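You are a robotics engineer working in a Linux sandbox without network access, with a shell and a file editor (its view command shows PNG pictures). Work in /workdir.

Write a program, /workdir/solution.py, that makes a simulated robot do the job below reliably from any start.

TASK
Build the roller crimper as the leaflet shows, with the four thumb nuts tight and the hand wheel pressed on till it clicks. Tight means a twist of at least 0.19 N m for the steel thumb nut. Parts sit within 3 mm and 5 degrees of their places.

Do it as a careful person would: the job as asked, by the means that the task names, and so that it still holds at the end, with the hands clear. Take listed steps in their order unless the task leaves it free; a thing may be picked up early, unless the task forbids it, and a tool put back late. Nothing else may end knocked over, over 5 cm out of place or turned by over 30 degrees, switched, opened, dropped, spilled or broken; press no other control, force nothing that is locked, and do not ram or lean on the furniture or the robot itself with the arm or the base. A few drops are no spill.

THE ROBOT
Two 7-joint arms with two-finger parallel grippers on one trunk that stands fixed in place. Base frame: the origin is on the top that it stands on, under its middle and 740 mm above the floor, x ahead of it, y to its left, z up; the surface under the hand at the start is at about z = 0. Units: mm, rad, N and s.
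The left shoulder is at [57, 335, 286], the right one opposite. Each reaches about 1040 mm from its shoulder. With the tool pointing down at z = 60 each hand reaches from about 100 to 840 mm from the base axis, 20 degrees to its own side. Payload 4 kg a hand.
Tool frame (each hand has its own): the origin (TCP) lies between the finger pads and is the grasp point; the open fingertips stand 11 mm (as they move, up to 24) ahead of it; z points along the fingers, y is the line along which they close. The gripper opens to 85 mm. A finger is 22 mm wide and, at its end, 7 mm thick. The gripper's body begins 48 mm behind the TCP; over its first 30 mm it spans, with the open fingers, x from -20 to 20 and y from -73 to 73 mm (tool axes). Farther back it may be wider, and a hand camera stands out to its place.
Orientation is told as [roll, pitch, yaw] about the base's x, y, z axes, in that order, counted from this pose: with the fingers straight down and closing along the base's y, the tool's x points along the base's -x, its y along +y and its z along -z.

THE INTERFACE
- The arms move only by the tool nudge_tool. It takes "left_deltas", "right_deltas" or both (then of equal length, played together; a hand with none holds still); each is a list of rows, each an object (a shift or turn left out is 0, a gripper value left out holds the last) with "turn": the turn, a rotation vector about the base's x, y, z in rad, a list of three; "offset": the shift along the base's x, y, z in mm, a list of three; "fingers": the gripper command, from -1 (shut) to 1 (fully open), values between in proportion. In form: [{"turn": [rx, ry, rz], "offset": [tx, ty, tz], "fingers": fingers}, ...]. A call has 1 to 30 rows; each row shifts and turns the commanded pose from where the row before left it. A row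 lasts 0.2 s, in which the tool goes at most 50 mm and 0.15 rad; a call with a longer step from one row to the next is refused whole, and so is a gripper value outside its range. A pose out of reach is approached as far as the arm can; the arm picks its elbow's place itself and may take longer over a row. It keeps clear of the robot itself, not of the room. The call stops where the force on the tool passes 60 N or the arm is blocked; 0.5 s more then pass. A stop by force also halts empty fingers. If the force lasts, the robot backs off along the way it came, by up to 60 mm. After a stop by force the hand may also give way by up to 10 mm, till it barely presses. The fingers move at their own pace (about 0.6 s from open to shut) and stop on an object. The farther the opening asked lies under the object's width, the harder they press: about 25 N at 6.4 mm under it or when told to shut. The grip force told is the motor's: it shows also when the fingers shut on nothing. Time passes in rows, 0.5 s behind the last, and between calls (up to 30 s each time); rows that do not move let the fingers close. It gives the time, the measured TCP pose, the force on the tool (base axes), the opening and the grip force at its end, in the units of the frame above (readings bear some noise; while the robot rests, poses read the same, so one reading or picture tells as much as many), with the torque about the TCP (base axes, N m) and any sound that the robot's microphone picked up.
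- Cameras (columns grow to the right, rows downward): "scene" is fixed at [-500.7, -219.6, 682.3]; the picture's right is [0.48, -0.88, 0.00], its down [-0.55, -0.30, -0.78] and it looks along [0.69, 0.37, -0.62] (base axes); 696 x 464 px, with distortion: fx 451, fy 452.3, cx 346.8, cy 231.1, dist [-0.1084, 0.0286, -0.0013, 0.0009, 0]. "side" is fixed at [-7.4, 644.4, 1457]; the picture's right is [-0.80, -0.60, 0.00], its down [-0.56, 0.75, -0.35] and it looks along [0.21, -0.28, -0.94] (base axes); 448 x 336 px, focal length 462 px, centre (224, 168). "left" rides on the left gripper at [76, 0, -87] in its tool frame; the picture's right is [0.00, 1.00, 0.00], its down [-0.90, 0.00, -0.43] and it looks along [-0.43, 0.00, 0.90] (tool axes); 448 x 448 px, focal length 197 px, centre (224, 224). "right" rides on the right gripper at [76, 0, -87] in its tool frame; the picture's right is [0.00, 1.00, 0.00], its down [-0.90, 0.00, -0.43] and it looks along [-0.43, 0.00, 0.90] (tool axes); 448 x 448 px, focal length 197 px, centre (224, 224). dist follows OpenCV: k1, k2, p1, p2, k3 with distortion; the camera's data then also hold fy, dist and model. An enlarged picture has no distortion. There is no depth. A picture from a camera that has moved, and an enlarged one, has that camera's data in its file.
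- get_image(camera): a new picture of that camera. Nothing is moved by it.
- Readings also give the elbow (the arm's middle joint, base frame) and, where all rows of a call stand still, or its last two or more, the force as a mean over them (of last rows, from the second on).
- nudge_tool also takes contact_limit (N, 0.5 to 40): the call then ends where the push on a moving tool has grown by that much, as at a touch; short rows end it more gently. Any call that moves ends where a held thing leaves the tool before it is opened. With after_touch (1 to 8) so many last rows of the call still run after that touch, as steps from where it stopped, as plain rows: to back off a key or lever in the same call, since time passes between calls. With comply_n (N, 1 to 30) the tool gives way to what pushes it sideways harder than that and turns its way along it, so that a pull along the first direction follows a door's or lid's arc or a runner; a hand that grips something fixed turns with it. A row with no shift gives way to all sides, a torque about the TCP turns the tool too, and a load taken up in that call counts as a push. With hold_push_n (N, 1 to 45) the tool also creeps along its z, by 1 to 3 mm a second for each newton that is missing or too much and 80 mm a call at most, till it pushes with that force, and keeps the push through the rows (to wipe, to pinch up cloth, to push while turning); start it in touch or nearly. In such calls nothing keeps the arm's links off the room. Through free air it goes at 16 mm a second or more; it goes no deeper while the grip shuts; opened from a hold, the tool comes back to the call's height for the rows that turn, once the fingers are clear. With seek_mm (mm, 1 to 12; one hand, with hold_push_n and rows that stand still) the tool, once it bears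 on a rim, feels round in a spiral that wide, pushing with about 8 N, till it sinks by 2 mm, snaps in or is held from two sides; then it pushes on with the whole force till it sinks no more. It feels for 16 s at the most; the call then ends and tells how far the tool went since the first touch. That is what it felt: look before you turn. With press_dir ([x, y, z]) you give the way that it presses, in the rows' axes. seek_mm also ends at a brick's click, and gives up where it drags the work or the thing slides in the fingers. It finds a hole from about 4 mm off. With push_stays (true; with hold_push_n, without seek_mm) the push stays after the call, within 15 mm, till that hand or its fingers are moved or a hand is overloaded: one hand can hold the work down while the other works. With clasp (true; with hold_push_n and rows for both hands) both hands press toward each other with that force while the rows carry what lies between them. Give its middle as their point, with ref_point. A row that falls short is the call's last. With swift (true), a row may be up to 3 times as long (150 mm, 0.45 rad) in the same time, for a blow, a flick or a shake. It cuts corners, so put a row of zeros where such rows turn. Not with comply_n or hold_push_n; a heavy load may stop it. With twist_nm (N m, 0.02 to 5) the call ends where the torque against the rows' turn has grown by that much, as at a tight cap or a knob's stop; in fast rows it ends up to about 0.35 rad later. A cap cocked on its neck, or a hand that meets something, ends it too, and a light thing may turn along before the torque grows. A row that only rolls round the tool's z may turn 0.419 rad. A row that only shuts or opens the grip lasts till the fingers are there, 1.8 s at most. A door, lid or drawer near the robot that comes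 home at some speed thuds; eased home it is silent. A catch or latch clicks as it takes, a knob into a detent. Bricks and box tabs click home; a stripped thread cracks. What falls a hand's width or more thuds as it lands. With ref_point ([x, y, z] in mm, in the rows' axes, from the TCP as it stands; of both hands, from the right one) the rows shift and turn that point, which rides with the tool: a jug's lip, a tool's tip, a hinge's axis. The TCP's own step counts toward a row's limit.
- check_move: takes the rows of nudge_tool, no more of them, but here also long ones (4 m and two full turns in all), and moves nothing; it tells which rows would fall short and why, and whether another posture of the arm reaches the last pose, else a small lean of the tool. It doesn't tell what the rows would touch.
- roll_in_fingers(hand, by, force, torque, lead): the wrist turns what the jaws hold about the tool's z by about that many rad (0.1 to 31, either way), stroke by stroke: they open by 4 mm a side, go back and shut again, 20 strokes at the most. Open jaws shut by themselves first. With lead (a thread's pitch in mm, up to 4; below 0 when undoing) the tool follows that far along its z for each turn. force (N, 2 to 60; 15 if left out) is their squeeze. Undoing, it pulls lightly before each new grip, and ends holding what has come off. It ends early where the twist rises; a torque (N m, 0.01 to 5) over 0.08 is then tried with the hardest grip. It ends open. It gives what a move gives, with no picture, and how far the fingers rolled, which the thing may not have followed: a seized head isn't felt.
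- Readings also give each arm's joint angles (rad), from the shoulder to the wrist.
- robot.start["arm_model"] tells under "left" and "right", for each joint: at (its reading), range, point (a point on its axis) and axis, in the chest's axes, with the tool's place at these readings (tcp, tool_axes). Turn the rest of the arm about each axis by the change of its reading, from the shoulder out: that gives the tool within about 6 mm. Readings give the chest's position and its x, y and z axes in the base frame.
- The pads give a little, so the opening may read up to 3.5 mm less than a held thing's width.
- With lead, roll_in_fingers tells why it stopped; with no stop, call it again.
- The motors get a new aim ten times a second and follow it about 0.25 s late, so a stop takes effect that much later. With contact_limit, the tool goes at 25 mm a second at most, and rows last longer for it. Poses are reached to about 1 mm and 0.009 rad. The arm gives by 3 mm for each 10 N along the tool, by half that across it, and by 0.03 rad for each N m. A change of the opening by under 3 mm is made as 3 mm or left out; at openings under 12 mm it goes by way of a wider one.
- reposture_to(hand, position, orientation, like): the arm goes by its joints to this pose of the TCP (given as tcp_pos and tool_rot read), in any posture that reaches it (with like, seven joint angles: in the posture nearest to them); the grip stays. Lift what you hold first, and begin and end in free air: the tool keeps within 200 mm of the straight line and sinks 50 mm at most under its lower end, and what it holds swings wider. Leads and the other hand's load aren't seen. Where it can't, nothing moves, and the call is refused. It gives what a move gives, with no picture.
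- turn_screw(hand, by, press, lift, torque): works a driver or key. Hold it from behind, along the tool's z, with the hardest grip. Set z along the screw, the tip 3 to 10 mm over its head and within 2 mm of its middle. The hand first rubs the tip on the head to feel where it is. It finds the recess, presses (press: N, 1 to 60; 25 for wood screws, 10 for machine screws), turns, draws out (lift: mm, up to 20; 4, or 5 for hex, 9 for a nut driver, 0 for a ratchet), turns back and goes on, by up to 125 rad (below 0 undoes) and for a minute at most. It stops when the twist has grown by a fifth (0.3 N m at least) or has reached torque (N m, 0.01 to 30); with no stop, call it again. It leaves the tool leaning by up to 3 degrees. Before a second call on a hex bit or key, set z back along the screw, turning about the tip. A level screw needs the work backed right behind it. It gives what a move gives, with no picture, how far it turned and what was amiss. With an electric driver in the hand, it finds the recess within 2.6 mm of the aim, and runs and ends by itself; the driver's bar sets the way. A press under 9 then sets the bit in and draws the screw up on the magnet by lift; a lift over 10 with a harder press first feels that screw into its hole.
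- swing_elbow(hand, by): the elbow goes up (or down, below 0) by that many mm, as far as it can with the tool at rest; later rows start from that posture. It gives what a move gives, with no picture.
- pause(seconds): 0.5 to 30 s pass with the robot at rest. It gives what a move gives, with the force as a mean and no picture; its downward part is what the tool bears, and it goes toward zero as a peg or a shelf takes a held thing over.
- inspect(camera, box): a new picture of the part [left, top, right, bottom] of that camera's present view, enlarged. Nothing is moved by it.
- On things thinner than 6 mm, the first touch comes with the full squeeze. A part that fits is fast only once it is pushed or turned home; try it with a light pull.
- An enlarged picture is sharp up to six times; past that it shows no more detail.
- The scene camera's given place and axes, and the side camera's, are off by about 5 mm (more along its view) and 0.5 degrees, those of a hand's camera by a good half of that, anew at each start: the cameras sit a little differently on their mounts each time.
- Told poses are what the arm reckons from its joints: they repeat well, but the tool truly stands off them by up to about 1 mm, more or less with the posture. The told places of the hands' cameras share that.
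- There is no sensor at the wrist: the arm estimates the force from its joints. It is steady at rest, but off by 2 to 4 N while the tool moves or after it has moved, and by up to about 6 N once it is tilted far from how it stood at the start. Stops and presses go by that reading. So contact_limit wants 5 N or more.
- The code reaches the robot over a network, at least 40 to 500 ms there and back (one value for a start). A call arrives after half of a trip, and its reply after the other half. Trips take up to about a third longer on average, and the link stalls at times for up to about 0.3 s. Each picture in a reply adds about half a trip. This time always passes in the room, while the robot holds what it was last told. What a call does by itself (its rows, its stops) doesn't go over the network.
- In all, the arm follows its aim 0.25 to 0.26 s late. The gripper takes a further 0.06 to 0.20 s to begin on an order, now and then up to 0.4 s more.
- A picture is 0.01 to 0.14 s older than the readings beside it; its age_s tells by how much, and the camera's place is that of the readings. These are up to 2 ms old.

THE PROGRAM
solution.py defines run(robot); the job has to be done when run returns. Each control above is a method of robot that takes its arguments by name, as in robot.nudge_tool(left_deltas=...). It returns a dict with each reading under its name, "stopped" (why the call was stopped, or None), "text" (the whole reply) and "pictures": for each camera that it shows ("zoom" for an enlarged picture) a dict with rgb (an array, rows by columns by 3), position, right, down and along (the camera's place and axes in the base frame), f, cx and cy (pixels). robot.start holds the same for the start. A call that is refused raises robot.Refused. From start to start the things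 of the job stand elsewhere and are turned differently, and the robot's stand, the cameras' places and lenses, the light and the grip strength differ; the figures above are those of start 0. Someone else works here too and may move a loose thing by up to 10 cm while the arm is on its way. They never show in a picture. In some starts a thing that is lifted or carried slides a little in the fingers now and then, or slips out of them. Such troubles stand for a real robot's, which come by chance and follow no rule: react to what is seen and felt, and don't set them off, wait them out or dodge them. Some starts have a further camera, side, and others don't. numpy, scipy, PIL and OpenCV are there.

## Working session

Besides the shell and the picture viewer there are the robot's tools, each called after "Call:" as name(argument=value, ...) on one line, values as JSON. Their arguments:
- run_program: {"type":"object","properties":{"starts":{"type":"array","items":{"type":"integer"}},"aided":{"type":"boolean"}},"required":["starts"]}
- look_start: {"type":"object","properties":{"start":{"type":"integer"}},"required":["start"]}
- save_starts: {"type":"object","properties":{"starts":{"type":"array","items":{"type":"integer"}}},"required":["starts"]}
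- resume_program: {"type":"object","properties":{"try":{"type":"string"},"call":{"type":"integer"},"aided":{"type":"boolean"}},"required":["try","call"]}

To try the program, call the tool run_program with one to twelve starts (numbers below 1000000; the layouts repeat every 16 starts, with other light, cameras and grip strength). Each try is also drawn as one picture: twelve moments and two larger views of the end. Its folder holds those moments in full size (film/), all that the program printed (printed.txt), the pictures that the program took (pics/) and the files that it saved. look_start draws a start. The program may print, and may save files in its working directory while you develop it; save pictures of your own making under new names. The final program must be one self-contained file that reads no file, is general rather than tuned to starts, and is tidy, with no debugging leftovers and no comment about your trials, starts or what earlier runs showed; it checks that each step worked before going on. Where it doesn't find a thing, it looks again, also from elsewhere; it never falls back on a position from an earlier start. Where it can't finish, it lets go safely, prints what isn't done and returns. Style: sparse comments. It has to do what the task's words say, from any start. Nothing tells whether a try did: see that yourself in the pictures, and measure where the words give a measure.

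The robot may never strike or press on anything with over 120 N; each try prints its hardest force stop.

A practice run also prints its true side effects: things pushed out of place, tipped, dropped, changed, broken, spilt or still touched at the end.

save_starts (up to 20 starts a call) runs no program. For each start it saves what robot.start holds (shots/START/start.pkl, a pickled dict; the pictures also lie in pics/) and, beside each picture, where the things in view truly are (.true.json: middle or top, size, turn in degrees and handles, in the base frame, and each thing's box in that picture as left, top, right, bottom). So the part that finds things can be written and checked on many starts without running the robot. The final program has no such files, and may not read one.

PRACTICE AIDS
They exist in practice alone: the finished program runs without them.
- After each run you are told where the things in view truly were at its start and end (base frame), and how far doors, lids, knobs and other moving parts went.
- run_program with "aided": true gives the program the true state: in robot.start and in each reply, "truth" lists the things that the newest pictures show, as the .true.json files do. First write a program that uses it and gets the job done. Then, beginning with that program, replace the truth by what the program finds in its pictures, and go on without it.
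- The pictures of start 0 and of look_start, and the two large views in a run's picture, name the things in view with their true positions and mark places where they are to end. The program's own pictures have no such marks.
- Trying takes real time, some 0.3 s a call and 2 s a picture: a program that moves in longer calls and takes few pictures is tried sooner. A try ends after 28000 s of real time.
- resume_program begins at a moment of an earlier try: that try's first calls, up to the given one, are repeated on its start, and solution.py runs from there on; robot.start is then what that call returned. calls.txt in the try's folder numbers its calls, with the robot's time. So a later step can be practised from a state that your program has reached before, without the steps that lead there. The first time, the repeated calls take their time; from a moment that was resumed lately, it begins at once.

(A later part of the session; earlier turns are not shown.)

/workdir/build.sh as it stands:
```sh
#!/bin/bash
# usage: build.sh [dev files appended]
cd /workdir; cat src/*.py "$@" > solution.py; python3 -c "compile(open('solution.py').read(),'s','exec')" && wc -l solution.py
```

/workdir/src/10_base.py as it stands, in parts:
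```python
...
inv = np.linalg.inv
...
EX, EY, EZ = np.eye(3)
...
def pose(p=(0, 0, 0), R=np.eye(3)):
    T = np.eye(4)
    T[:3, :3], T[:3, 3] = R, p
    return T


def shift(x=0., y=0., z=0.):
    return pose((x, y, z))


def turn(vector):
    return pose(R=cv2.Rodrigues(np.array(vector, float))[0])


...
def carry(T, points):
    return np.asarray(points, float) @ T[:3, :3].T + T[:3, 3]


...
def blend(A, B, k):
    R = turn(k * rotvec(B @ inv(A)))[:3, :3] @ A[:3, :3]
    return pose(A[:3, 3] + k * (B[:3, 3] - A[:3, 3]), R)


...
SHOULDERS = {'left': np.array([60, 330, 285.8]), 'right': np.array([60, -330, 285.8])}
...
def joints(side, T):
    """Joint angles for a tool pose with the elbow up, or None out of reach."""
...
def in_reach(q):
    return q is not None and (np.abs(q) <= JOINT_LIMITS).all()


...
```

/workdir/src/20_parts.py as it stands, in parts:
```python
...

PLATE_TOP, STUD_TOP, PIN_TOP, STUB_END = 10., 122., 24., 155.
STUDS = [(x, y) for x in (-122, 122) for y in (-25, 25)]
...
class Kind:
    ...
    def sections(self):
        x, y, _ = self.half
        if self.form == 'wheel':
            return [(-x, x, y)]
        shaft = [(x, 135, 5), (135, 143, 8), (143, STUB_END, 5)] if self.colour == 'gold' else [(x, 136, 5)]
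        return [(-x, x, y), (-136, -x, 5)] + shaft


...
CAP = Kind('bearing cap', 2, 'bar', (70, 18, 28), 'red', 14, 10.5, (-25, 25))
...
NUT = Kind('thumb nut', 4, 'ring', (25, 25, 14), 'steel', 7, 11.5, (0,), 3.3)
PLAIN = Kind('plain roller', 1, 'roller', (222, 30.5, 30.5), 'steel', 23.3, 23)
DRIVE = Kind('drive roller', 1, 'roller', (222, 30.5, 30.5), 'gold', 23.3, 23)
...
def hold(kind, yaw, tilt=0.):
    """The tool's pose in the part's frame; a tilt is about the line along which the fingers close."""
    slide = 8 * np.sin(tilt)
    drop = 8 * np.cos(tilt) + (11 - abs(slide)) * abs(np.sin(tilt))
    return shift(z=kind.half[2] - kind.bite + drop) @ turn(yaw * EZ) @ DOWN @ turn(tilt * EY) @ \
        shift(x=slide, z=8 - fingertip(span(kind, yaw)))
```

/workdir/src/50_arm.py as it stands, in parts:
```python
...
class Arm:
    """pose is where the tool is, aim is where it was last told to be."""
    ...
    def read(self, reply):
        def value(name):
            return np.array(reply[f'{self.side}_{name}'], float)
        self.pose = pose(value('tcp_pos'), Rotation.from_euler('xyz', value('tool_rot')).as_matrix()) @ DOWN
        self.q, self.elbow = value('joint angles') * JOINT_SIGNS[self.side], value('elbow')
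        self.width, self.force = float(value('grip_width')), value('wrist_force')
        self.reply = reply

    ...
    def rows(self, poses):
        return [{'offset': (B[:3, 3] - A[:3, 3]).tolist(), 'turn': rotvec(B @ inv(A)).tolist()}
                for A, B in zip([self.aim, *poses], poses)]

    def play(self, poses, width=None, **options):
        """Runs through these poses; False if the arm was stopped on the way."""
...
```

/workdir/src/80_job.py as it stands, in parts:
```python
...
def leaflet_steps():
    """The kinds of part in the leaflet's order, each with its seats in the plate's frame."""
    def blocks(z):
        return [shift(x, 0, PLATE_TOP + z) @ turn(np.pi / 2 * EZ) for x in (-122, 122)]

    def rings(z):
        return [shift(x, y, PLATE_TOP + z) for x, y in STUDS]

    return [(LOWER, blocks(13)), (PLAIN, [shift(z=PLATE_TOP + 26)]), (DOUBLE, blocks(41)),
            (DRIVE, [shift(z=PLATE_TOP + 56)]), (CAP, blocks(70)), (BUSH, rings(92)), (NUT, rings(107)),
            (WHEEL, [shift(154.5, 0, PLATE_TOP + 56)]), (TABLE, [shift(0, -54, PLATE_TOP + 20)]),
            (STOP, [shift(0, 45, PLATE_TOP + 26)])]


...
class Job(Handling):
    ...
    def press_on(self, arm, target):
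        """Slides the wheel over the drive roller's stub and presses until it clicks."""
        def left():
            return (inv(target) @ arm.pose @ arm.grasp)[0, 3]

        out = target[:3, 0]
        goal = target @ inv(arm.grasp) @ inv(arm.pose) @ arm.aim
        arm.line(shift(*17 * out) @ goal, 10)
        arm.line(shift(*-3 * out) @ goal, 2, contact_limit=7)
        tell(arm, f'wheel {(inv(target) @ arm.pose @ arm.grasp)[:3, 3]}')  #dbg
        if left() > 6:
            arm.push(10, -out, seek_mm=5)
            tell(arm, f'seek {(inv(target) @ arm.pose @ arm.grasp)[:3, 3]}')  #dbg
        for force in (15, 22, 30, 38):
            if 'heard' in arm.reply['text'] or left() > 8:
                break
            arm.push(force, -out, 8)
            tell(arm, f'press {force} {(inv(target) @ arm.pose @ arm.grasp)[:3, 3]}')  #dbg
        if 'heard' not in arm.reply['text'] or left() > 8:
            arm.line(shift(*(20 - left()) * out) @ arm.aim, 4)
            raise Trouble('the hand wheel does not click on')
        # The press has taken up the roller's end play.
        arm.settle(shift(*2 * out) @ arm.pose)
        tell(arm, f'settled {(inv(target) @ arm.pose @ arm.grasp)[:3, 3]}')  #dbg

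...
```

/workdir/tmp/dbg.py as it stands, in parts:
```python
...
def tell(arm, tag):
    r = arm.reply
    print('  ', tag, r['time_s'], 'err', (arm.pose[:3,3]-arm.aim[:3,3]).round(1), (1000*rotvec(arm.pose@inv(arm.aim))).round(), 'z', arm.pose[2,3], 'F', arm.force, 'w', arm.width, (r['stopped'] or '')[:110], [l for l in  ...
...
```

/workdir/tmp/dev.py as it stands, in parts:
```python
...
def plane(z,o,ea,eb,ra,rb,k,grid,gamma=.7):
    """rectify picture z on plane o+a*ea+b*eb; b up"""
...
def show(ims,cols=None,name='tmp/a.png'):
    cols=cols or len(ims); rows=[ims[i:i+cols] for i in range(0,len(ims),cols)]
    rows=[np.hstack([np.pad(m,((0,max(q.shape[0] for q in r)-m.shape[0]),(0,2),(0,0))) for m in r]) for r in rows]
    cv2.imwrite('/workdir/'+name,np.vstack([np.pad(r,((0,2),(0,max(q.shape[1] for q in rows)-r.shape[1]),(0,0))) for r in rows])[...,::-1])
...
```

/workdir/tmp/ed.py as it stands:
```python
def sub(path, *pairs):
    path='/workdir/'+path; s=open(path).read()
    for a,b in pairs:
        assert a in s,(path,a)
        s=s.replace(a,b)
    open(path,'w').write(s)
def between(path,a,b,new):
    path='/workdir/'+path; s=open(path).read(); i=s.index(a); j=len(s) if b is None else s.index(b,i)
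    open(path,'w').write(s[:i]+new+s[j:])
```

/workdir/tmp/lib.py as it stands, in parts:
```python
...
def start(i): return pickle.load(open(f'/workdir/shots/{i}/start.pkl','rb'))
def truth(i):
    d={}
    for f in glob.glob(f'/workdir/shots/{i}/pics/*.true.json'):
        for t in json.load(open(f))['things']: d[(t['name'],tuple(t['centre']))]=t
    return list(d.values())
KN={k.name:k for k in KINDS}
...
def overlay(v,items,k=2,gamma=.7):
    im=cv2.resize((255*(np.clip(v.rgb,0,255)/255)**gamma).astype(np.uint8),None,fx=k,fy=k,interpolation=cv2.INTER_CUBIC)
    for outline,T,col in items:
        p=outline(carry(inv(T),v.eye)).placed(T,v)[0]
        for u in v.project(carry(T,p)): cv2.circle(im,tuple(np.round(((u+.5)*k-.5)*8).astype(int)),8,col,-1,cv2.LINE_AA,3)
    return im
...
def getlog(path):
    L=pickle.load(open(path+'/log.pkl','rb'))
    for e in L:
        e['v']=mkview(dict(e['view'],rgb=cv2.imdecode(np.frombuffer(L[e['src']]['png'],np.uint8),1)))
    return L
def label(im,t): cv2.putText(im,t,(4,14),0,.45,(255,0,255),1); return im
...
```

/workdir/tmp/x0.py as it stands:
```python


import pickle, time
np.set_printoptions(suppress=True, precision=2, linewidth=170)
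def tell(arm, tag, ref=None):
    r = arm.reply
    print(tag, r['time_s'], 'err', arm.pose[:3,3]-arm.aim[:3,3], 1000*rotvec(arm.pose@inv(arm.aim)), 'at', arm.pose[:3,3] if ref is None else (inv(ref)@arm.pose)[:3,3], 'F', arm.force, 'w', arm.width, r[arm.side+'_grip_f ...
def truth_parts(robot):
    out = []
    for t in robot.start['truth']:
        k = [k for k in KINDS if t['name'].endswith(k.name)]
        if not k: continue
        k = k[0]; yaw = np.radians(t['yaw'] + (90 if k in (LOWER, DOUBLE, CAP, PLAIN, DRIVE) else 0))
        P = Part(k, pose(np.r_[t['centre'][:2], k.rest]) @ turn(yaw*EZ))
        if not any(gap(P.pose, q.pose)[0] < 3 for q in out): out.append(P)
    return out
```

Call:
run_program(starts=[0,3,8,1])

```text
start 0: the program crashed; ended at 180 s after 63 calls; force stops 0; side effects: crimp lower0 is still touched; picture: runs/020_start0/film.png
truly, at the start (base frame, mm): lower bearing block middle [84.0, 67.0, 13.0], turned 91.0 degrees; lower bearing block middle [289.0, -310.0, 13.0], turned -86.0 degrees; plain roller middle [482.0, 266.0, 23.0], turned -135.0 degrees; double bearing block middle [210.0, -29.0, 15.0], turned -49.0 degrees; double bearing block middle [181.0, 153.0, 15.0], turned 70.0 degrees; drive roller middle [585.0, 280.0, 23.0], turned -133.0 degrees; bearing cap middle [484.0, 67.0, 14.0], turned 143.0 degrees; bearing cap middle [56.0, -150.0, 14.0], turned -1.0 degrees; spring bush middle [22.0, 163.0, 8.0], turned -7.0 degrees; spring bush middle [37.0, -245.0, 8.0], turned 126.0 degrees; spring bush middle [-53.0, -183.0, 8.0], turned -48.0 degrees; spring bush middle [95.0, -37.0, 8.0], turned -28.0 degrees; feed table middle [475.0, 500.0, 20.0], turned -133.0 degrees; depth stop middle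 [732.0, 396.0, 26.0], turned 54.0 degrees; steel thumb nut middle [-96.0, 0.0, 7.0], turned -41.0 degrees; steel thumb nut middle [-72.0, 105.0, 7.0], turned -161.0 degrees
truly, at the end (base frame, mm): lower bearing block middle [145.0, 29.0, 174.0], turned 89.0 degrees; lower bearing block middle [281.0, 42.0, 23.0], turned -135.0 degrees; plain roller middle [482.0, 266.0, 23.0], turned -135.0 degrees; double bearing block middle [210.0, -29.0, 15.0], turned -49.0 degrees; double bearing block middle [181.0, 153.0, 15.0], turned 70.0 degrees; drive roller middle [585.0, 280.0, 23.0], turned -133.0 degrees; bearing cap middle [484.0, 67.0, 14.0], turned 143.0 degrees; bearing cap middle [56.0, -150.0, 14.0], turned -1.0 degrees; spring bush middle [22.0, 163.0, 8.0], turned -7.0 degrees; spring bush middle [37.0, -245.0, 8.0], turned 126.0 degrees; spring bush middle [-53.0, -183.0, 8.0], turned -48.0 degrees; spring bush middle [95.0, -37.0, 8.0], turned -28.0 degrees; feed table middle [475.0, 500.0, 20.0], turned -133.0 degrees; depth stop middle [732.0, 396.0, 26.0], turned 54.0 degrees; steel thumb nut middle [-96.0, 0.0, 7.0], turned -41.0 degrees; steel thumb nut middle [-72.0, 105.0, 7.0], turned -161.0 degrees
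ft [ 289. -313.] 0.27 0.0 32 73.1
   measure 0 0.94
   fitted 1 0.88 [0.13 1.06]
   shut 100.0 err [ 0.3 -0.2  0.3] [-2.  4. -5.] z 38.0 F [-0.2  0.6  1.8] w 18.0  
   in hand 2 0.75 [ 0.43 -1.14 -0.53] [-0.62 -5.87 11.93]
   slid 3 0.68 [ 0.41 -0.94 -0.64] [ 1.63 -6.82  5.9 ]
   plate 4 0.99 [0.01 0.27] [1.35]
   STOP 121.4 err [0. 0. 0.] [-0. -0.  0.] z 48.2 F [0.2 0.  3.1] w 18.0 stopped in row 30 (left hand): the force on the tool changed by as much as was asked; the commanded pose now l 
   insert 0.0 0.0 left [ 0.02  0.3  -0.33] 121.4 err [0. 0. 0.] [-0. -0.  0.] z 48.2 F [0.2 0.  3.1] w 18.0 stopped in row 30 (left hand): the force on the tool changed by as much as was asked; the commanded pose now l 
   confirm 5 0.89 [-0.2   0.64 -2.48] [ 0.4   3.82 -3.27]
## lower bearing block call 45 t 124.7
plan lower bearing block right [84. 64.] 6.34 0.4 32 107.9
   measure 6 0.68
   fitted 7 0.96 [-1.25  1.94]
   shut 142.7 err [ 0.1  0.5 -1. ] [3. 3. 4.] z 39.1 F [2.  1.3 1.8] w 0.0  
   round 8 [('lower be', [128.0, 29.0], np.float64(0.86))]
plan lower bearing block left [128.  29.] 5.75 0.2 32 132.5
   measure 9 0.77
   fitted 10 0.96 [0.83 0.58]
   shut 168.1 err [-0.4 -0.6 -0.8] [-0. -1.  2.] z 38.6 F [1.5 0.4 0.8] w 18.0  
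pass on [-182.14   80.79]
Trying again: the left arm finds no free way.
## lower bearing block call 63 t 180.1
pass on [-182.14   80.79]
Trying again: the left arm finds no free way.
## lower bearing block call 63 t 180.1
pass on [-182.14   80.79]
Trying again: the left arm finds no free way.
## lower bearing block call 63 t 180.1
pass on [-182.14   80.79]
Trying again: the left arm finds no free way.
## lower bearing block call 63 t 180.1
pass on [-182.14   80.79]
Trying again: the left arm finds no free way.
## lower bearing block call 63 t 180.1
pass on [-182.14   80.79]
Trying again: the left arm finds no free way.
## lower bearing block call 63 t 180.1
pass on [-182.14   80.79]
Trying again: the left arm finds no free way.
Traceback (most recent call last):
  File "solution.py", line 1510, in run
    b.build(leaflet_steps())
    ~~~~~~~^^^^^^^^^^^^^^^^^
  File "solution.py", line 1461, in build
    raise Trouble(f'the {kind.name} could not be fitted')
<run_path>.Trouble: the lower bearing block could not be fitted

start 3: the program crashed; ended at 153 s after 55 calls; force stops 0; side effects: crimp lower1 is still touched; picture: runs/020_start3/film.png
truly, at the start (base frame, mm): lower bearing block middle [163.0, -280.0, 13.0], turned 25.0 degrees; lower bearing block middle [113.0, -30.0, 13.0], turned -93.0 degrees; plain roller middle [266.0, 344.0, 23.0], turned -98.0 degrees; double bearing block middle [105.0, 144.0, 15.0], turned -138.0 degrees; double bearing block middle [386.0, -286.0, 15.0], turned -32.0 degrees; drive roller middle [318.0, 417.0, 23.0], turned -93.0 degrees; bearing cap middle [133.0, -181.0, 14.0], turned -69.0 degrees; bearing cap middle [544.0, -116.0, 14.0], turned -123.0 degrees; spring bush middle [291.0,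 -79.0, 8.0], turned 105.0 degrees; spring bush middle [245.0, -69.0, 8.0], turned -33.0 degrees; spring bush middle [60.0, -260.0, 8.0], turned -76.0 degrees; spring bush middle [460.0, -164.0, 8.0], turned 16.0 degrees; feed table middle [211.0, 633.0, 20.0], turned -177.0 degrees; depth stop middle [113.0, 496.0, 26.0], turned -2.0 degrees; steel thumb nut middle [36.0, -177.0, 7.0], turned 112.0 degrees; steel thumb nut middle [342.0, -65.0, 7.0], turned -98.0 degrees
truly, at the end (base frame, mm): lower bearing block middle [163.0, -280.0, 13.0], turned 25.0 degrees; lower bearing block middle [268.0, 27.0, 160.0], turned -90.0 degrees; plain roller middle [266.0, 344.0, 23.0], turned -98.0 degrees; double bearing block middle [105.0, 144.0, 15.0], turned -138.0 degrees; double bearing block middle [386.0, -286.0, 15.0], turned -32.0 degrees; drive roller middle [318.0, 417.0, 23.0], turned -93.0 degrees; bearing cap middle [133.0, -181.0, 14.0], turned -69.0 degrees; bearing cap middle [544.0, -116.0, 14.0], turned -123.0 degrees; spring bush middle [291.0, -79.0, 8.0], turned 105.0 degrees; spring bush middle [245.0, -69.0, 8.0], turned -33.0 degrees; spring bush middle [60.0, -260.0, 8.0], turned -76.0 degrees; spring bush middle [460.0, -164.0, 8.0], turned 16.0 degrees; feed table middle [211.0, 633.0, 20.0], turned -177.0 degrees; depth stop middle [113.0, 496.0, 26.0], turned -2.0 degrees; steel thumb nut middle [36.0, -177.0, 7.0], turned 112.0 degrees; steel thumb nut middle [342.0, -65.0, 7.0], turned -98.0 degrees
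   swing [0.86 0.55] [ 1.18 -0.  ] 2.4 0.8 
## lower bearing block call 29 t 94.1
plan lower bearing block left [113. -31.] 5.78 0.2 32 90.4
   swing [ 1.11 -1.11] [ 0.99 -1.06] 1.5 1.0 
   measure 0 0.49
   fitted 1 0.77 [-0.61  0.07]
   shut 116.2 err [-0.3 -0.5 -0.6] [ 0.  2. -2.] z 38.8 F [-0.9  0.3  0.8] w 17.9  
pass on [123.74 -55.9 ]
   swing [-1.08 -0.53] [-1.39 -0.06] 2.2 1.4 
   STOP 129.8 err [0. 0. 0.] [-0. -0. -0.] z 38.7 F [-0.2 -1.2  0. ] w 17.9 stopped in row 10 (left hand): the force on the tool changed by as much as was asked; the commanded pose now l 
## lower bearing block call 44 t 132.8
plan lower bearing block left [124. -56.] 0.23 0.0 32 132.8
   measure 2 0.95
   fitted 3 0.94 [ 0.7  -0.34]
   shut 142.2 err [ 0.  -0.2 -0.9] [ 3.  2. -5.] z 36.8 F [ 0.1 -0.2  0.2] w 17.9  
   in hand 4 0.72 [-1.69 -1.22 -3.36] [  0.34 -11.02   4.57]
   slid 5 0.71 [-1.82 -1.19 -3.55] [ 1.26 -9.19  4.3 ]
pass on [-101.03   94.45]
Trying again: the left arm finds no free way.
## lower bearing block call 55 t 153.2
pass on [-101.03   94.45]
Trying again: the left arm finds no free way.
## lower bearing block call 55 t 153.2
pass on [-101.03   94.45]
Trying again: the left arm finds no free way.
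## lower bearing block call 55 t 153.2
pass on [-101.03   94.45]
Trying again: the left arm finds no free way.
## lower bearing block call 55 t 153.2
pass on [-101.03   94.45]
Trying again: the left arm finds no free way.
## lower bearing block call 55 t 153.2
pass on [-101.03   94.45]
Trying again: the left arm finds no free way.
## lower bearing block call 55 t 153.2
pass on [-101.03   94.45]
Trying again: the left arm finds no free way.
Traceback (most recent call last):
  File "solution.py", line 1510, in run
    b.build(leaflet_steps())
    ~~~~~~~^^^^^^^^^^^^^^^^^
  File "solution.py", line 1461, in build
    raise Trouble(f'the {kind.name} could not be fitted')
<run_path>.Trouble: the lower bearing block could not be fitted

start 8: the program crashed; ended at 340 s after 115 calls; force stops 0; side effects: crimp middle0 is still touched; picture: runs/020_start8/film.png
truly, at the start (base frame, mm): lower bearing block middle [82.0, -123.0, 13.0], turned -118.0 degrees; lower bearing block middle [340.0, -191.0, 13.0], turned 153.0 degrees; plain roller middle [209.0, 98.0, 23.0], turned -83.0 degrees; double bearing block middle [156.0, -601.0, 15.0], turned -85.0 degrees; double bearing block middle [318.0, -322.0, 15.0], turned -133.0 degrees; drive roller middle [261.0, 190.0, 23.0], turned -93.0 degrees; bearing cap middle [428.0, -576.0, 14.0], turned -82.0 degrees; bearing cap middle [326.0, -508.0, 14.0], turned 31.0 degrees; spring bush middle [388.0, -345.0, 8.0], turned -14.0 degrees; spring bush middle [97.0, -534.0, 8.0], turned -24.0 degrees; spring bush middle [-66.0, -371.0, 8.0], turned -91.0 degrees; spring bush middle [358.0, -427.0, 8.0], turned 16.0 degrees; feed table middle [224.0, 258.0, 20.0], turned -179.0 degrees; depth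 stop middle [201.0, 392.0, 26.0], turned -178.0 degrees; steel thumb nut middle [160.0, -421.0, 7.0], turned -138.0 degrees; steel thumb nut middle [96.0, -247.0, 7.0], turned -127.0 degrees
truly, at the end (base frame, mm): lower bearing block middle [218.0, -222.0, 23.0], turned -89.0 degrees; lower bearing block middle [218.0, 22.0, 23.0], turned -90.0 degrees; plain roller middle [218.0, -99.0, 36.0], turned 0.0 degrees; double bearing block middle [156.0, -602.0, 172.0], turned -85.0 degrees; double bearing block middle [219.0, 22.0, 51.0], turned -90.0 degrees; drive roller middle [261.0, 190.0, 23.0], turned -93.0 degrees; bearing cap middle [428.0, -576.0, 14.0], turned -82.0 degrees; bearing cap middle [326.0, -508.0, 14.0], turned 31.0 degrees; spring bush middle [388.0, -345.0, 8.0], turned -14.0 degrees; spring bush middle [97.0, -534.0, 8.0], turned -24.0 degrees; spring bush middle [-66.0, -371.0, 8.0], turned -91.0 degrees; spring bush middle [358.0, -427.0, 8.0], turned 16.0 degrees; feed table middle [224.0, 258.0, 20.0], turned -179.0 degrees; depth stop middle [201.0, 392.0, 26.0], turned -178.0 degrees; steel thumb nut middle [160.0, -421.0, 7.0], turned -138.0 degrees; steel thumb nut middle [96.0, -247.0, 7.0], turned -127.0 degrees

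   confirm 17 0.67 [-1.2   0.62 -1.78] [-0.01 11.31  3.23]
## double bearing block call 89 t 282.6
plan double bearing block left [ 318. -320.] 0.6 0.0 32 254.0
   measure 18 0.68
   fitted 19 1.0 [-1.15  1.03]
   shut 300.7 err [ 0.7 -1.3 -2.2] [5. 8. 3.] z 40.5 F [-2.6  0.8  0.8] w 17.9  
   in hand 20 0.9 [-0.32 -0.81 -0.38] [-0.78  3.68 -1.68]
   slid 21 0.91 [-0.28 -0.81 -0.42] [-0.97  3.15 -1.67]
   plate 22 1.0 [0.09 0.75] [4.7]
   STOP 315.2 err [0. 0. 0.] [0. 0. 0.] z 76.7 F [-1.3  0.4  0.6] w 17.9 stopped in row 23 (left hand): the force on the tool changed by as much as was asked; the commanded pose now l 
   insert 0.0 0.0 left [-0.14 -0.03 -0.17] 315.2 err [0. 0. 0.] [0. 0. 0.] z 76.7 F [-1.3  0.4  0.6] w 17.9 stopped in row 23 (left hand): the force on the tool changed by as much as was asked; the commanded pose now l 
   confirm 23 0.99 [ 0.3  -0.15 -0.92] [-0.44  7.76  8.81]
## double bearing block call 106 t 318.1
plan double bearing block right [ 160. -603.] 5.58 0.0 32 288.4
   measure 24 0.9
   fitted 25 0.97 [-1.55  2.27]
   shut 329.8 err [ 0.6 -0.2 -0.9] [-5. -5.  4.] z 41.8 F [ 2.5 -2.5  0. ] w 17.9  
Trying again: there is no place to put the double bearing block down for a new grip.
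## double bearing block call 115 t 339.9
Trying again: there is no place to put the double bearing block down for a new grip.
## double bearing block call 115 t 339.9
Trying again: there is no place to put the double bearing block down for a new grip.
## double bearing block call 115 t 339.9
Trying again: there is no place to put the double bearing block down for a new grip.
## double bearing block call 115 t 339.9
Trying again: there is no place to put the double bearing block down for a new grip.
## double bearing block call 115 t 339.9
Trying again: there is no place to put the double bearing block down for a new grip.
## double bearing block call 115 t 339.9
Trying again: there is no place to put the double bearing block down for a new grip.
Traceback (most recent call last):
  File "solution.py", line 1510, in run
    b.build(leaflet_steps())
    ~~~~~~~^^^^^^^^^^^^^^^^^
  File "solution.py", line 1461, in build
    raise Trouble(f'the {kind.name} could not be fitted')
<run_path>.Trouble: the double bearing block could not be fitted

start 1: the program crashed; ended at 330 s after 160 calls; force stops 0; side effects: none; picture: runs/020_start1/film.png
truly, at the start (base frame, mm): lower bearing block middle [493.0, 192.0, 13.0], turned -171.0 degrees; lower bearing block middle [487.0, -26.0, 13.0], turned -2.0 degrees; plain roller middle [364.0, 346.0, 23.0], turned -86.0 degrees; double bearing block middle [160.0, -135.0, 15.0], turned 165.0 degrees; double bearing block middle [173.0, 96.0, 15.0], turned 105.0 degrees; drive roller middle [432.0, 420.0, 23.0], turned -87.0 degrees; bearing cap middle [95.0, -236.0, 14.0], turned 163.0 degrees; bearing cap middle [412.0, -176.0, 14.0], turned 1.0 degrees; spring bush middle [410.0, -81.0, 8.0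], turned 32.0 degrees; spring bush middle [221.0, -267.0, 8.0], turned 122.0 degrees; spring bush middle [491.0, 61.0, 8.0], turned 50.0 degrees; spring bush middle [508.0, -356.0, 8.0], turned 9.0 degrees; feed table middle [349.0, 525.0, 20.0], turned 179.0 degrees; depth stop middle [487.0, 658.0, 26.0], turned 18.0 degrees; steel thumb nut middle [310.0, -255.0, 7.0], turned 159.0 degrees; steel thumb nut middle [432.0, -382.0, 7.0], turned -37.0 degrees
truly, at the end (base frame, mm): lower bearing block middle [368.0, 27.0, 23.0], turned 90.0 degrees; lower bearing block middle [368.0, 272.0, 23.0], turned 90.0 degrees; plain roller middle [368.0, 148.0, 35.0], turned 180.0 degrees; double bearing block middle [368.0, 272.0, 51.0], turned -90.0 degrees; double bearing block middle [369.0, 27.0, 51.0], turned 90.0 degrees; drive roller middle [369.0, 138.0, 65.0], turned -180.0 degrees; bearing cap middle [95.0, -236.0, 14.0], turned 163.0 degrees; bearing cap middle [369.0, 272.0, 80.0], turned 90.0 degrees; spring bush middle [410.0, -81.0, 8.0], turned 32.0 degrees; spring bush middle [221.0, -267.0, 8.0], turned 122.0 degrees; spring bush middle [491.0, 61.0, 8.0], turned 50.0 degrees; spring bush middle [508.0, -356.0, 8.0], turned 9.0 degrees; feed table middle [349.0, 525.0, 20.0], turned 179.0 degrees; depth stop middle [487.0, 658.0, 26.0], turned 18.0 degrees; steel thumb nut middle [310.0, -255.0, 7.0], turned 159.0 degrees; steel thumb nut middle [432.0, -382.0, 7.0], turned -37.0 degrees
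.95 -0.17 -3.29] [ 0.04 16.35 -2.44]
   plate 34 1.0 [ 1.46 -1.34] [-4.67]
   insert 0.0 0.0 left [ 0.71  0.06 -0.91] 240.0 err [-0.1 -0.1  0.8] [ 3.  4. -1.] z 82.1 F [-0.5  0.8 -1.5] w 29.0  
   confirm 35 0.8 [ 4.79 -0.56 -1.75] [ 0.    3.78 -4.25]
## bearing cap call 126 t 242.5
plan bearing cap left [ 413. -178.] 0.16 0.0 32 242.5
   measure 36 1.0
   fitted 37 0.98 [0.49 1.84]
   shut 253.3 err [-0.1  0.6 -0.6] [ 5.  4. -6.] z 41.1 F [-0.6  1.7  0.8] w 18.2  
   in hand 38 0.83 [ 1.71  0.98 -0.68] [1.29 1.37 9.42]
   slid 39 0.76 [ 1.69  0.73 -0.67] [-0.47  1.58  1.39]
   plate 40 1.0 [ 1.44 -1.68] [-4.52]
   insert 0.0 0.0 left [ 0.02  0.52 -0.87] 265.6 err [-0.6  0.5  0. ] [-1.  4. -4.] z 106.9 F [0.1 0.8 2.4] w 18.2  
   confirm 41 0.89 [-0.85 -1.44 -0.9 ] [  0.78 -11.98 -10.4 ]
## bearing cap call 143 t 268.0
plan bearing cap left [ 102. -221.] 6.42 0.4 32 268.0
   measure 42 1.0
   fitted 43 1.0 [-16.68   3.85]
plan bearing cap right [  94. -237.] 7.29 0.6 32 269.6
   measure 44 0.71
   fitted 45 0.95 [ 2.08 -0.43]
   round 46 [('bearing ', [99.0, -222.0], np.float64(0.7))]
plan bearing cap left [  99. -222.] 3.22 0.0 32 280.3
Trying again: the left arm finds no free way.
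## bearing cap call 154 t 293.0
plan bearing cap left [  99. -222.] 3.22 0.0 32 280.3
Trying again: the left arm finds no free way.
## bearing cap call 155 t 298.5
plan bearing cap left [  99. -222.] 3.22 0.0 32 280.3
Trying again: the left arm finds no free way.
## bearing cap call 156 t 305.1
plan bearing cap left [  99. -222.] 3.22 0.0 32 280.3
Trying again: the left arm finds no free way.
## bearing cap call 157 t 310.7
plan bearing cap left [  99. -222.] 3.22 0.0 32 280.3
Trying again: the left arm finds no free way.
## bearing cap call 158 t 317.4
plan bearing cap left [  99. -222.] 3.22 0.0 32 280.3
Trying again: the left arm finds no free way.
## bearing cap call 159 t 322.8
plan bearing cap left [  99. -222.] 3.22 0.0 32 280.3
Trying again: the left arm finds no free way.
Traceback (most recent call last):
  File "solution.py", line 1510, in run
    b.build(leaflet_steps())
    ~~~~~~~^^^^^^^^^^^^^^^^^
  File "solution.py", line 1461, in build
    raise Trouble(f'the {kind.name} could not be fitted')
<run_path>.Trouble: the bearing cap could not be fitted
```

```bash
cd /workdir; sed -n 148,156p runs/020_start1/calls.txt; grep -n "plan \|##\|STOP\|insert\|confirm\|in hand" runs/020_start1/printed.txt | cut -c1-130 | head -48; cat > tmp/v2.py <<'EOF'
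# usage: v2.py k cols run:idx ...
exec(open('/workdir/tmp/lib.py').read())
ims=[]; k=float(sys.argv[1]); C={}
for a in sys.argv[3:]:
    r,i=a.split(':'); L=C.setdefault(r,None) or getlog(glob.glob(f'/workdir/runs/{r}')[0]); C[r]=L; e=L[int(i)]
    ims.append(label(overlay(e['v'],[(KN[e['kind']].outline if e['kind'] else plate_outline,e['T'],(0,255,0))] if e['T'] is not None else [],k,.85),f"{a} {e['tag']}"))
show(ims,int(sys.argv[2]))
EOF
python3 tmp/v2.py 1.3 3 020_start3:4 020_start1:31 020_start1:32 020_start1:35 020_start1:45 020_start1:46
```

```text
148 284.0 s nudge_tool
149 284.1 s inspect
150 285.4 s nudge_tool
151 288.8 s nudge_tool
152 290.2 s nudge_tool
153 290.4 s get_image
154 293.0 s nudge_tool
155 298.5 s nudge_tool
156 305.1 s nudge_tool
2:## lower bearing block call 24 t 66.6
3:plan lower bearing block left [490. -25.] 0.32 0.0 32 61.5
7:   in hand 2 0.78 [ 1.84  0.98 -0.73] [ 4.26 -5.79  6.03]
10:   insert 0.0 0.0 left [-0.08  0.07 -0.55] 97.0 err [-0.7  1.   0. ] [  4.  -5. -12.] z 47.2 F [-0.3  1.1  1.7] w 18.2  
11:   confirm 5 0.87 [-2.14 -1.19 -3.17] [  6.75  17.45 -12.32]
12:## lower bearing block call 41 t 100.4
13:plan lower bearing block right [493. 187.] 0.35 0.0 32 71.1
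17:   in hand 8 0.72 [-0.76 -0.14 -0.75] [-1.42 -4.42 -0.66]
20:   insert 0.0 0.0 left [-0.13  0.06 -0.55] 129.7 err [-0.4 -0.7  0.2] [ 2. -3.  3.] z 47.9 F [-0.9 -0.4  2.1] w 18.2  
21:   confirm 11 0.88 [-0.36 -0.1  -2.38] [ 0.43  9.39 -2.43]
22:## plain roller call 58 t 132.6
23:plan plain roller left [365. 348.] 0.39 0.0 44.5 103.8
27:   in hand 14 0.82 [-0.18 -0.32  1.11] [-0.    6.71  3.36]
30:   insert 0.0 0.0 left [0.39 0.31 0.81] 157.9 err [-0.6  1.5  1.9] [-0. -7. -9.] z 51.4 F [-0.2  1.7  3. ] w 29.0  
31:   confirm 17 0.81 [ 3.29 -1.42 -1.7 ] [-0.02 -7.01 -6.4 ]
32:## double bearing block call 75 t 161.6
33:plan double bearing block left [ 155. -137.] 0.13 0.0 32 161.6
37:   in hand 20 0.93 [ 1.56  0.96 -0.09] [  4.11   4.23 -14.48]
40:   STOP 187.0 err [0. 0. 0.] [0. 0. 0.] z 77.7 F [2.1 0.6 0.9] w 18.2 stopped in row 23 (left hand): the force on the tool chan
41:   insert 0.0 0.0 left [-0.6   0.63 -0.1 ] 187.0 err [0. 0. 0.] [0. 0. 0.] z 77.7 F [2.1 0.6 0.9] w 18.2 stopped in row 23 (lef
42:   confirm 23 0.97 [-0.76 -1.63 -0.38] [ 1.37 -4.14  1.35]
43:## double bearing block call 92 t 189.8
44:plan double bearing block right [173.  94.] 0.37 0.0 32 163.4
48:   in hand 26 0.91 [-0.02 -0.67 -0.46] [-4.85 -4.14 -2.95]
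51:   insert 0.0 0.0 left [ 0.21 -0.67 -0.37] 214.1 err [-0.7 -0.8 -0.8] [ 2. -2. 11.] z 77.4 F [-0.8 -0.8  5.6] w 18.2  
52:   confirm 29 0.95 [ 0.06 -0.66 -0.97] [ 0.84 -3.97 -0.83]
53:## drive roller call 109 t 216.7
54:plan drive roller left [422. 417.] 0.25 0.0 44.5 192.2
58:   in hand 32 0.78 [-0.58 -0.46 -0.72] [ 0.    5.11 -5.13]
61:   insert 0.0 0.0 left [ 0.71  0.06 -0.91] 240.0 err [-0.1 -0.1  0.8] [ 3.  4. -1.] z 82.1 F [-0.5  0.8 -1.5] w 29.0  
62:   confirm 35 0.8 [ 4.79 -0.56 -1.75] [ 0.    3.78 -4.25]
63:## bearing cap call 126 t 242.5
64:plan bearing cap left [ 413. -178.] 0.16 0.0 32 242.5
68:   in hand 38 0.83 [ 1.71  0.98 -0.68] [1.29 1.37 9.42]
71:   insert 0.0 0.0 left [ 0.02  0.52 -0.87] 265.6 err [-0.6  0.5  0. ] [-1.  4. -4.] z 106.9 F [0.1 0.8 2.4] w 18.2  
72:   confirm 41 0.89 [-0.85 -1.44 -0.9 ] [  0.78 -11.98 -10.4 ]
73:## bearing cap call 143 t 268.0
74:plan bearing cap left [ 102. -221.] 6.42 0.4 32 268.0
77:plan bearing cap right [  94. -237.] 7.29 0.6 32 269.6
81:plan bearing cap left [  99. -222.] 3.22 0.0 32 280.3
83:## bearing cap call 154 t 293.0
84:plan bearing cap left [  99. -222.] 3.22 0.0 32 280.3
86:## bearing cap call 155 t 298.5
87:plan bearing cap left [  99. -222.] 3.22 0.0 32 280.3
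89:## bearing cap call 156 t 305.1
90:plan bearing cap left [  99. -222.] 3.22 0.0 32 280.3
92:## bearing cap call 157 t 310.7
93:plan bearing cap left [  99. -222.] 3.22 0.0 32 280.3
```

View /workdir/tmp/a.png

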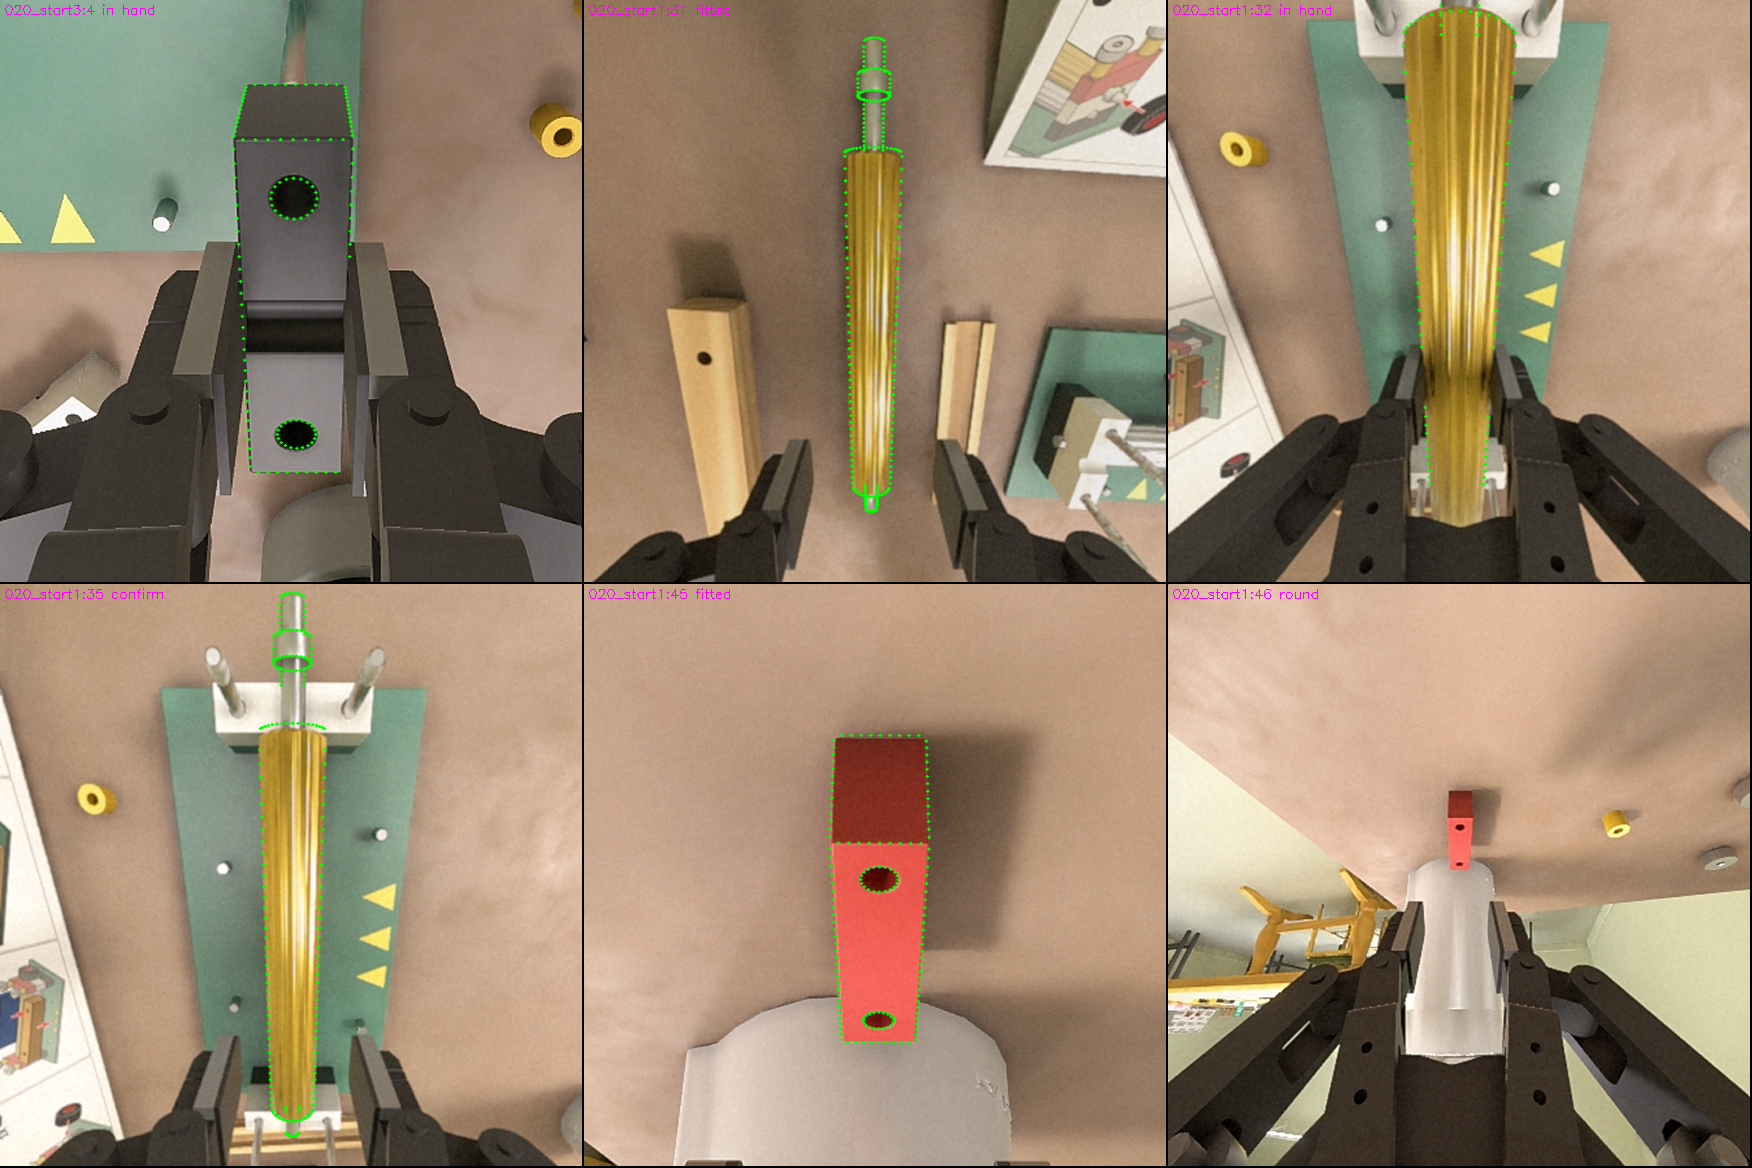

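```bash
cd /workdir && cat > tmp/t6.py <<'EOF'
exec(open('/workdir/tmp/lib.py').read())
for i in (1,2,8,5,7): print([(t['name'],t['size'],t['yaw']) for t in truth(i) if 'roller' in t['name']])
def asdict(v): return dict(rgb=v.rgb.astype(np.uint8),position=v.eye,right=v.pose[:3,0],down=v.pose[:3,1],along=v.pose[:3,2],f=v.f,cx=v.centre[0]+.5,cy=v.centre[1]+.5)
ims=[]
for run,ids in (('020_start1',(13,17,31,35)),('020_start8',(13,17))):
  L=getlog('runs/'+run)
  for i in ids:
    e=L[i]; T=e['T']; s=np.sign(carry(inv(T),e['v'].eye)[0]); print(run,i,e['tag'],e['kind'],T[:3,3],s)
    ims.append(plane(asdict(e['v']),T[:3,3],s*T[:3,1],s*T[:3,0],(-18,18),(100,160),8,5))
show(ims,6)
EOF
python3 tmp/t6.py
```

```text
[('plain roller', [29.0, 29.0, 272.0], -86.0), ('drive roller', [29.0, 29.0, 292.0], -87.0)]
[('plain roller', [29.0, 29.0, 272.0], -86.0), ('drive roller', [29.0, 29.0, 292.0], -87.0)]
[('plain roller', [29.0, 29.0, 272.0], -83.0), ('drive roller', [29.0, 29.0, 292.0], -93.0)]
[('plain roller', [29.0, 29.0, 272.0], -93.0), ('drive roller', [29.0, 29.0, 292.0], -91.0)]
[('plain roller', [29.0, 29.0, 272.0], -90.0), ('drive roller', [29.0, 29.0, 292.0], -93.0)]
020_start1 13 fitted plain roller [362.72 345.58  23.3 ] 1.0
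020_start1 17 confirm plain roller [367.27 147.01  34.3 ] 1.0
020_start1 31 fitted drive roller [422.76 417.8   23.3 ] 1.0
020_start1 35 confirm drive roller [368.13 145.5   64.25] 1.0
020_start8 13 fitted plain roller [208.6   96.04  23.3 ] 1.0
020_start8 17 confirm plain roller [219.23 -97.82  34.22] -1.0
```

View /workdir/tmp/a.png

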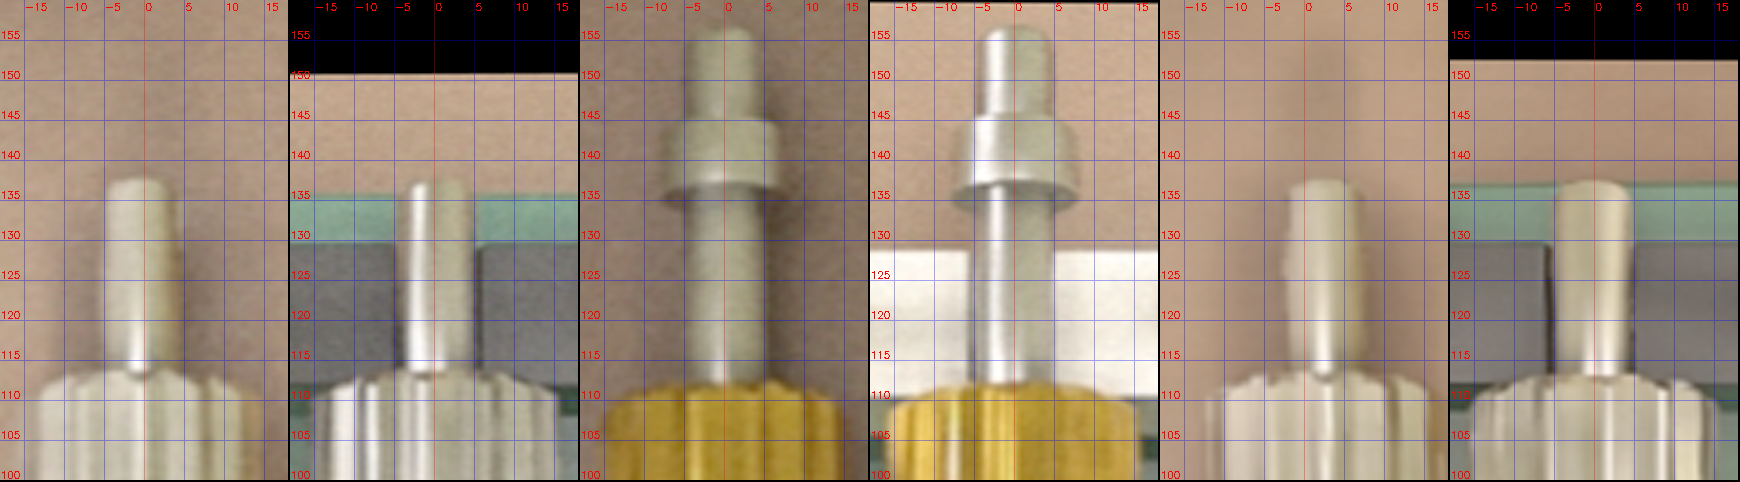

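```bash
cd /workdir && python3 - <<'EOF'
exec(open('tmp/ed.py').read())
sub('src/20_parts.py',("[(x, 135, 5), (135, 143, 8), (143, STUB_END, 5)]","[(x, 136, 5), (136, 145, 8), (145, STUB_END, 5)]"),("24., 155.","24., 156."),("(222, 30.5","(220, 30.5"))
sub('src/80_job.py',("shift(154.5, 0,","shift(156, 0,"),("shift(*2 * out) @ arm.pose","shift(*2.7 * out) @ arm.pose"))
EOF
cat > tmp/x7.py <<'EOF'
def run(robot):
    arms = {s: Arm(robot, s) for s in SHOULDERS}
    def ask(arm, poses):
        r = robot.check_move(**{arm.side + '_deltas': arm.rows(poses)})
        return r
    L, Rr = arms['left'], arms['right']
    print(L.pose[:3, 3], Rr.pose[:3, 3])
    cap = shift(95, -236, 14) @ turn(np.radians(163 + 90) * EZ)
    for yaw in (0, np.pi):
      for tilt in (.6, -.6, .8, -.8):
        T = cap @ hold(CAP, yaw, tilt)
        if in_reach(joints('right', T)):
            up = T @ shift(z=-100)
            r = ask(Rr, [blend(Rr.pose, shift(300, -200, 300) @ pose(R=up[:3, :3]), 1), up] + [blend(up, T, k / 5) for k in range(1, 6)])
            print(yaw, tilt, joints('right', T), {k: v for k, v in r.items() if k != 'text'}, r['text'])
EOF
./build.sh tmp/dbg.py tmp/x7.py
```

```text
1520 solution.py
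```

Call:
resume_program(try="020_start1", call=3)

```text
start 1: the program ran to its end; ended at 16 s after 2 calls; force stops 0; side effects: none; picture: runs/021_start1/film.png
truly, at the start (base frame, mm): lower bearing block middle [493.0, 192.0, 13.0], turned -171.0 degrees; lower bearing block middle [487.0, -26.0, 13.0], turned -2.0 degrees; plain roller middle [364.0, 346.0, 23.0], turned -86.0 degrees; double bearing block middle [160.0, -135.0, 15.0], turned 165.0 degrees; double bearing block middle [173.0, 96.0, 15.0], turned 105.0 degrees; drive roller middle [432.0, 420.0, 23.0], turned -87.0 degrees; bearing cap middle [95.0, -236.0, 14.0], turned 163.0 degrees; bearing cap middle [412.0, -176.0, 14.0], turned 1.0 degrees; spring bush middle [410.0, -81.0, 8.0], turned 32.0 degrees; spring bush middle [221.0, -267.0, 8.0], turned 122.0 degrees; spring bush middle [491.0, 61.0, 8.0], turned 50.0 degrees; spring bush middle [508.0, -356.0, 8.0], turned 9.0 degrees; feed table middle [349.0, 525.0, 20.0], turned 179.0 degrees; depth stop middle [487.0, 658.0, 26.0], turned 18.0 degrees; steel thumb nut middle [310.0, -255.0, 7.0], turned 159.0 degrees; steel thumb nut middle [432.0, -382.0, 7.0], turned -37.0 degrees
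truly, at the end (base frame, mm): lower bearing block middle [493.0, 192.0, 13.0], turned -171.0 degrees; lower bearing block middle [487.0, -26.0, 13.0], turned -2.0 degrees; plain roller middle [364.0, 346.0, 23.0], turned -86.0 degrees; double bearing block middle [160.0, -135.0, 15.0], turned 165.0 degrees; double bearing block middle [173.0, 96.0, 15.0], turned 105.0 degrees; drive roller middle [432.0, 420.0, 23.0], turned -87.0 degrees; bearing cap middle [95.0, -236.0, 14.0], turned 163.0 degrees; bearing cap middle [412.0, -176.0, 14.0], turned 1.0 degrees; spring bush middle [410.0, -81.0, 8.0], turned 32.0 degrees; spring bush middle [221.0, -267.0, 8.0], turned 122.0 degrees; spring bush middle [491.0, 61.0, 8.0], turned 50.0 degrees; spring bush middle [508.0, -356.0, 8.0], turned 9.0 degrees; feed table middle [349.0, 525.0, 20.0], turned 179.0 degrees; depth stop middle [487.0, 658.0, 26.0], turned 18.0 degrees; steel thumb nut middle [310.0, -255.0, 7.0], turned 159.0 degrees; steel thumb nut middle [432.0, -382.0, 7.0], turned -37.0 degrees
[391.2 408.8 390.1] [373.2 -54.5 389.8]
0 -0.6 [ 1.25  0.68  0.    2.41 -0.02  0.65 -0.  ] {'stopped': None, 'every row is in reach': '', 'pictures': {}} every row is in reach
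0 -0.8 [ 1.26  0.82  0.    2.25 -0.02  0.87 -0.  ] {'stopped': None, 'every row is in reach': '', 'pictures': {}} every row is in reach
```

```bash
cd /workdir && cat > tmp/x7.py <<'EOF'
def run(robot):
    arm = Arm(robot, 'right')
    print(robot.start['text'][:1500])
    for k in range(2):
        arm.play([arm.aim] * 3); tell(arm, f'still {arm.q}')
    print(robot.start['arm_model'] if 'arm_model' in robot.start else '')
EOF
./build.sh tmp/dbg.py tmp/x7.py
```

```text
1511 solution.py
```

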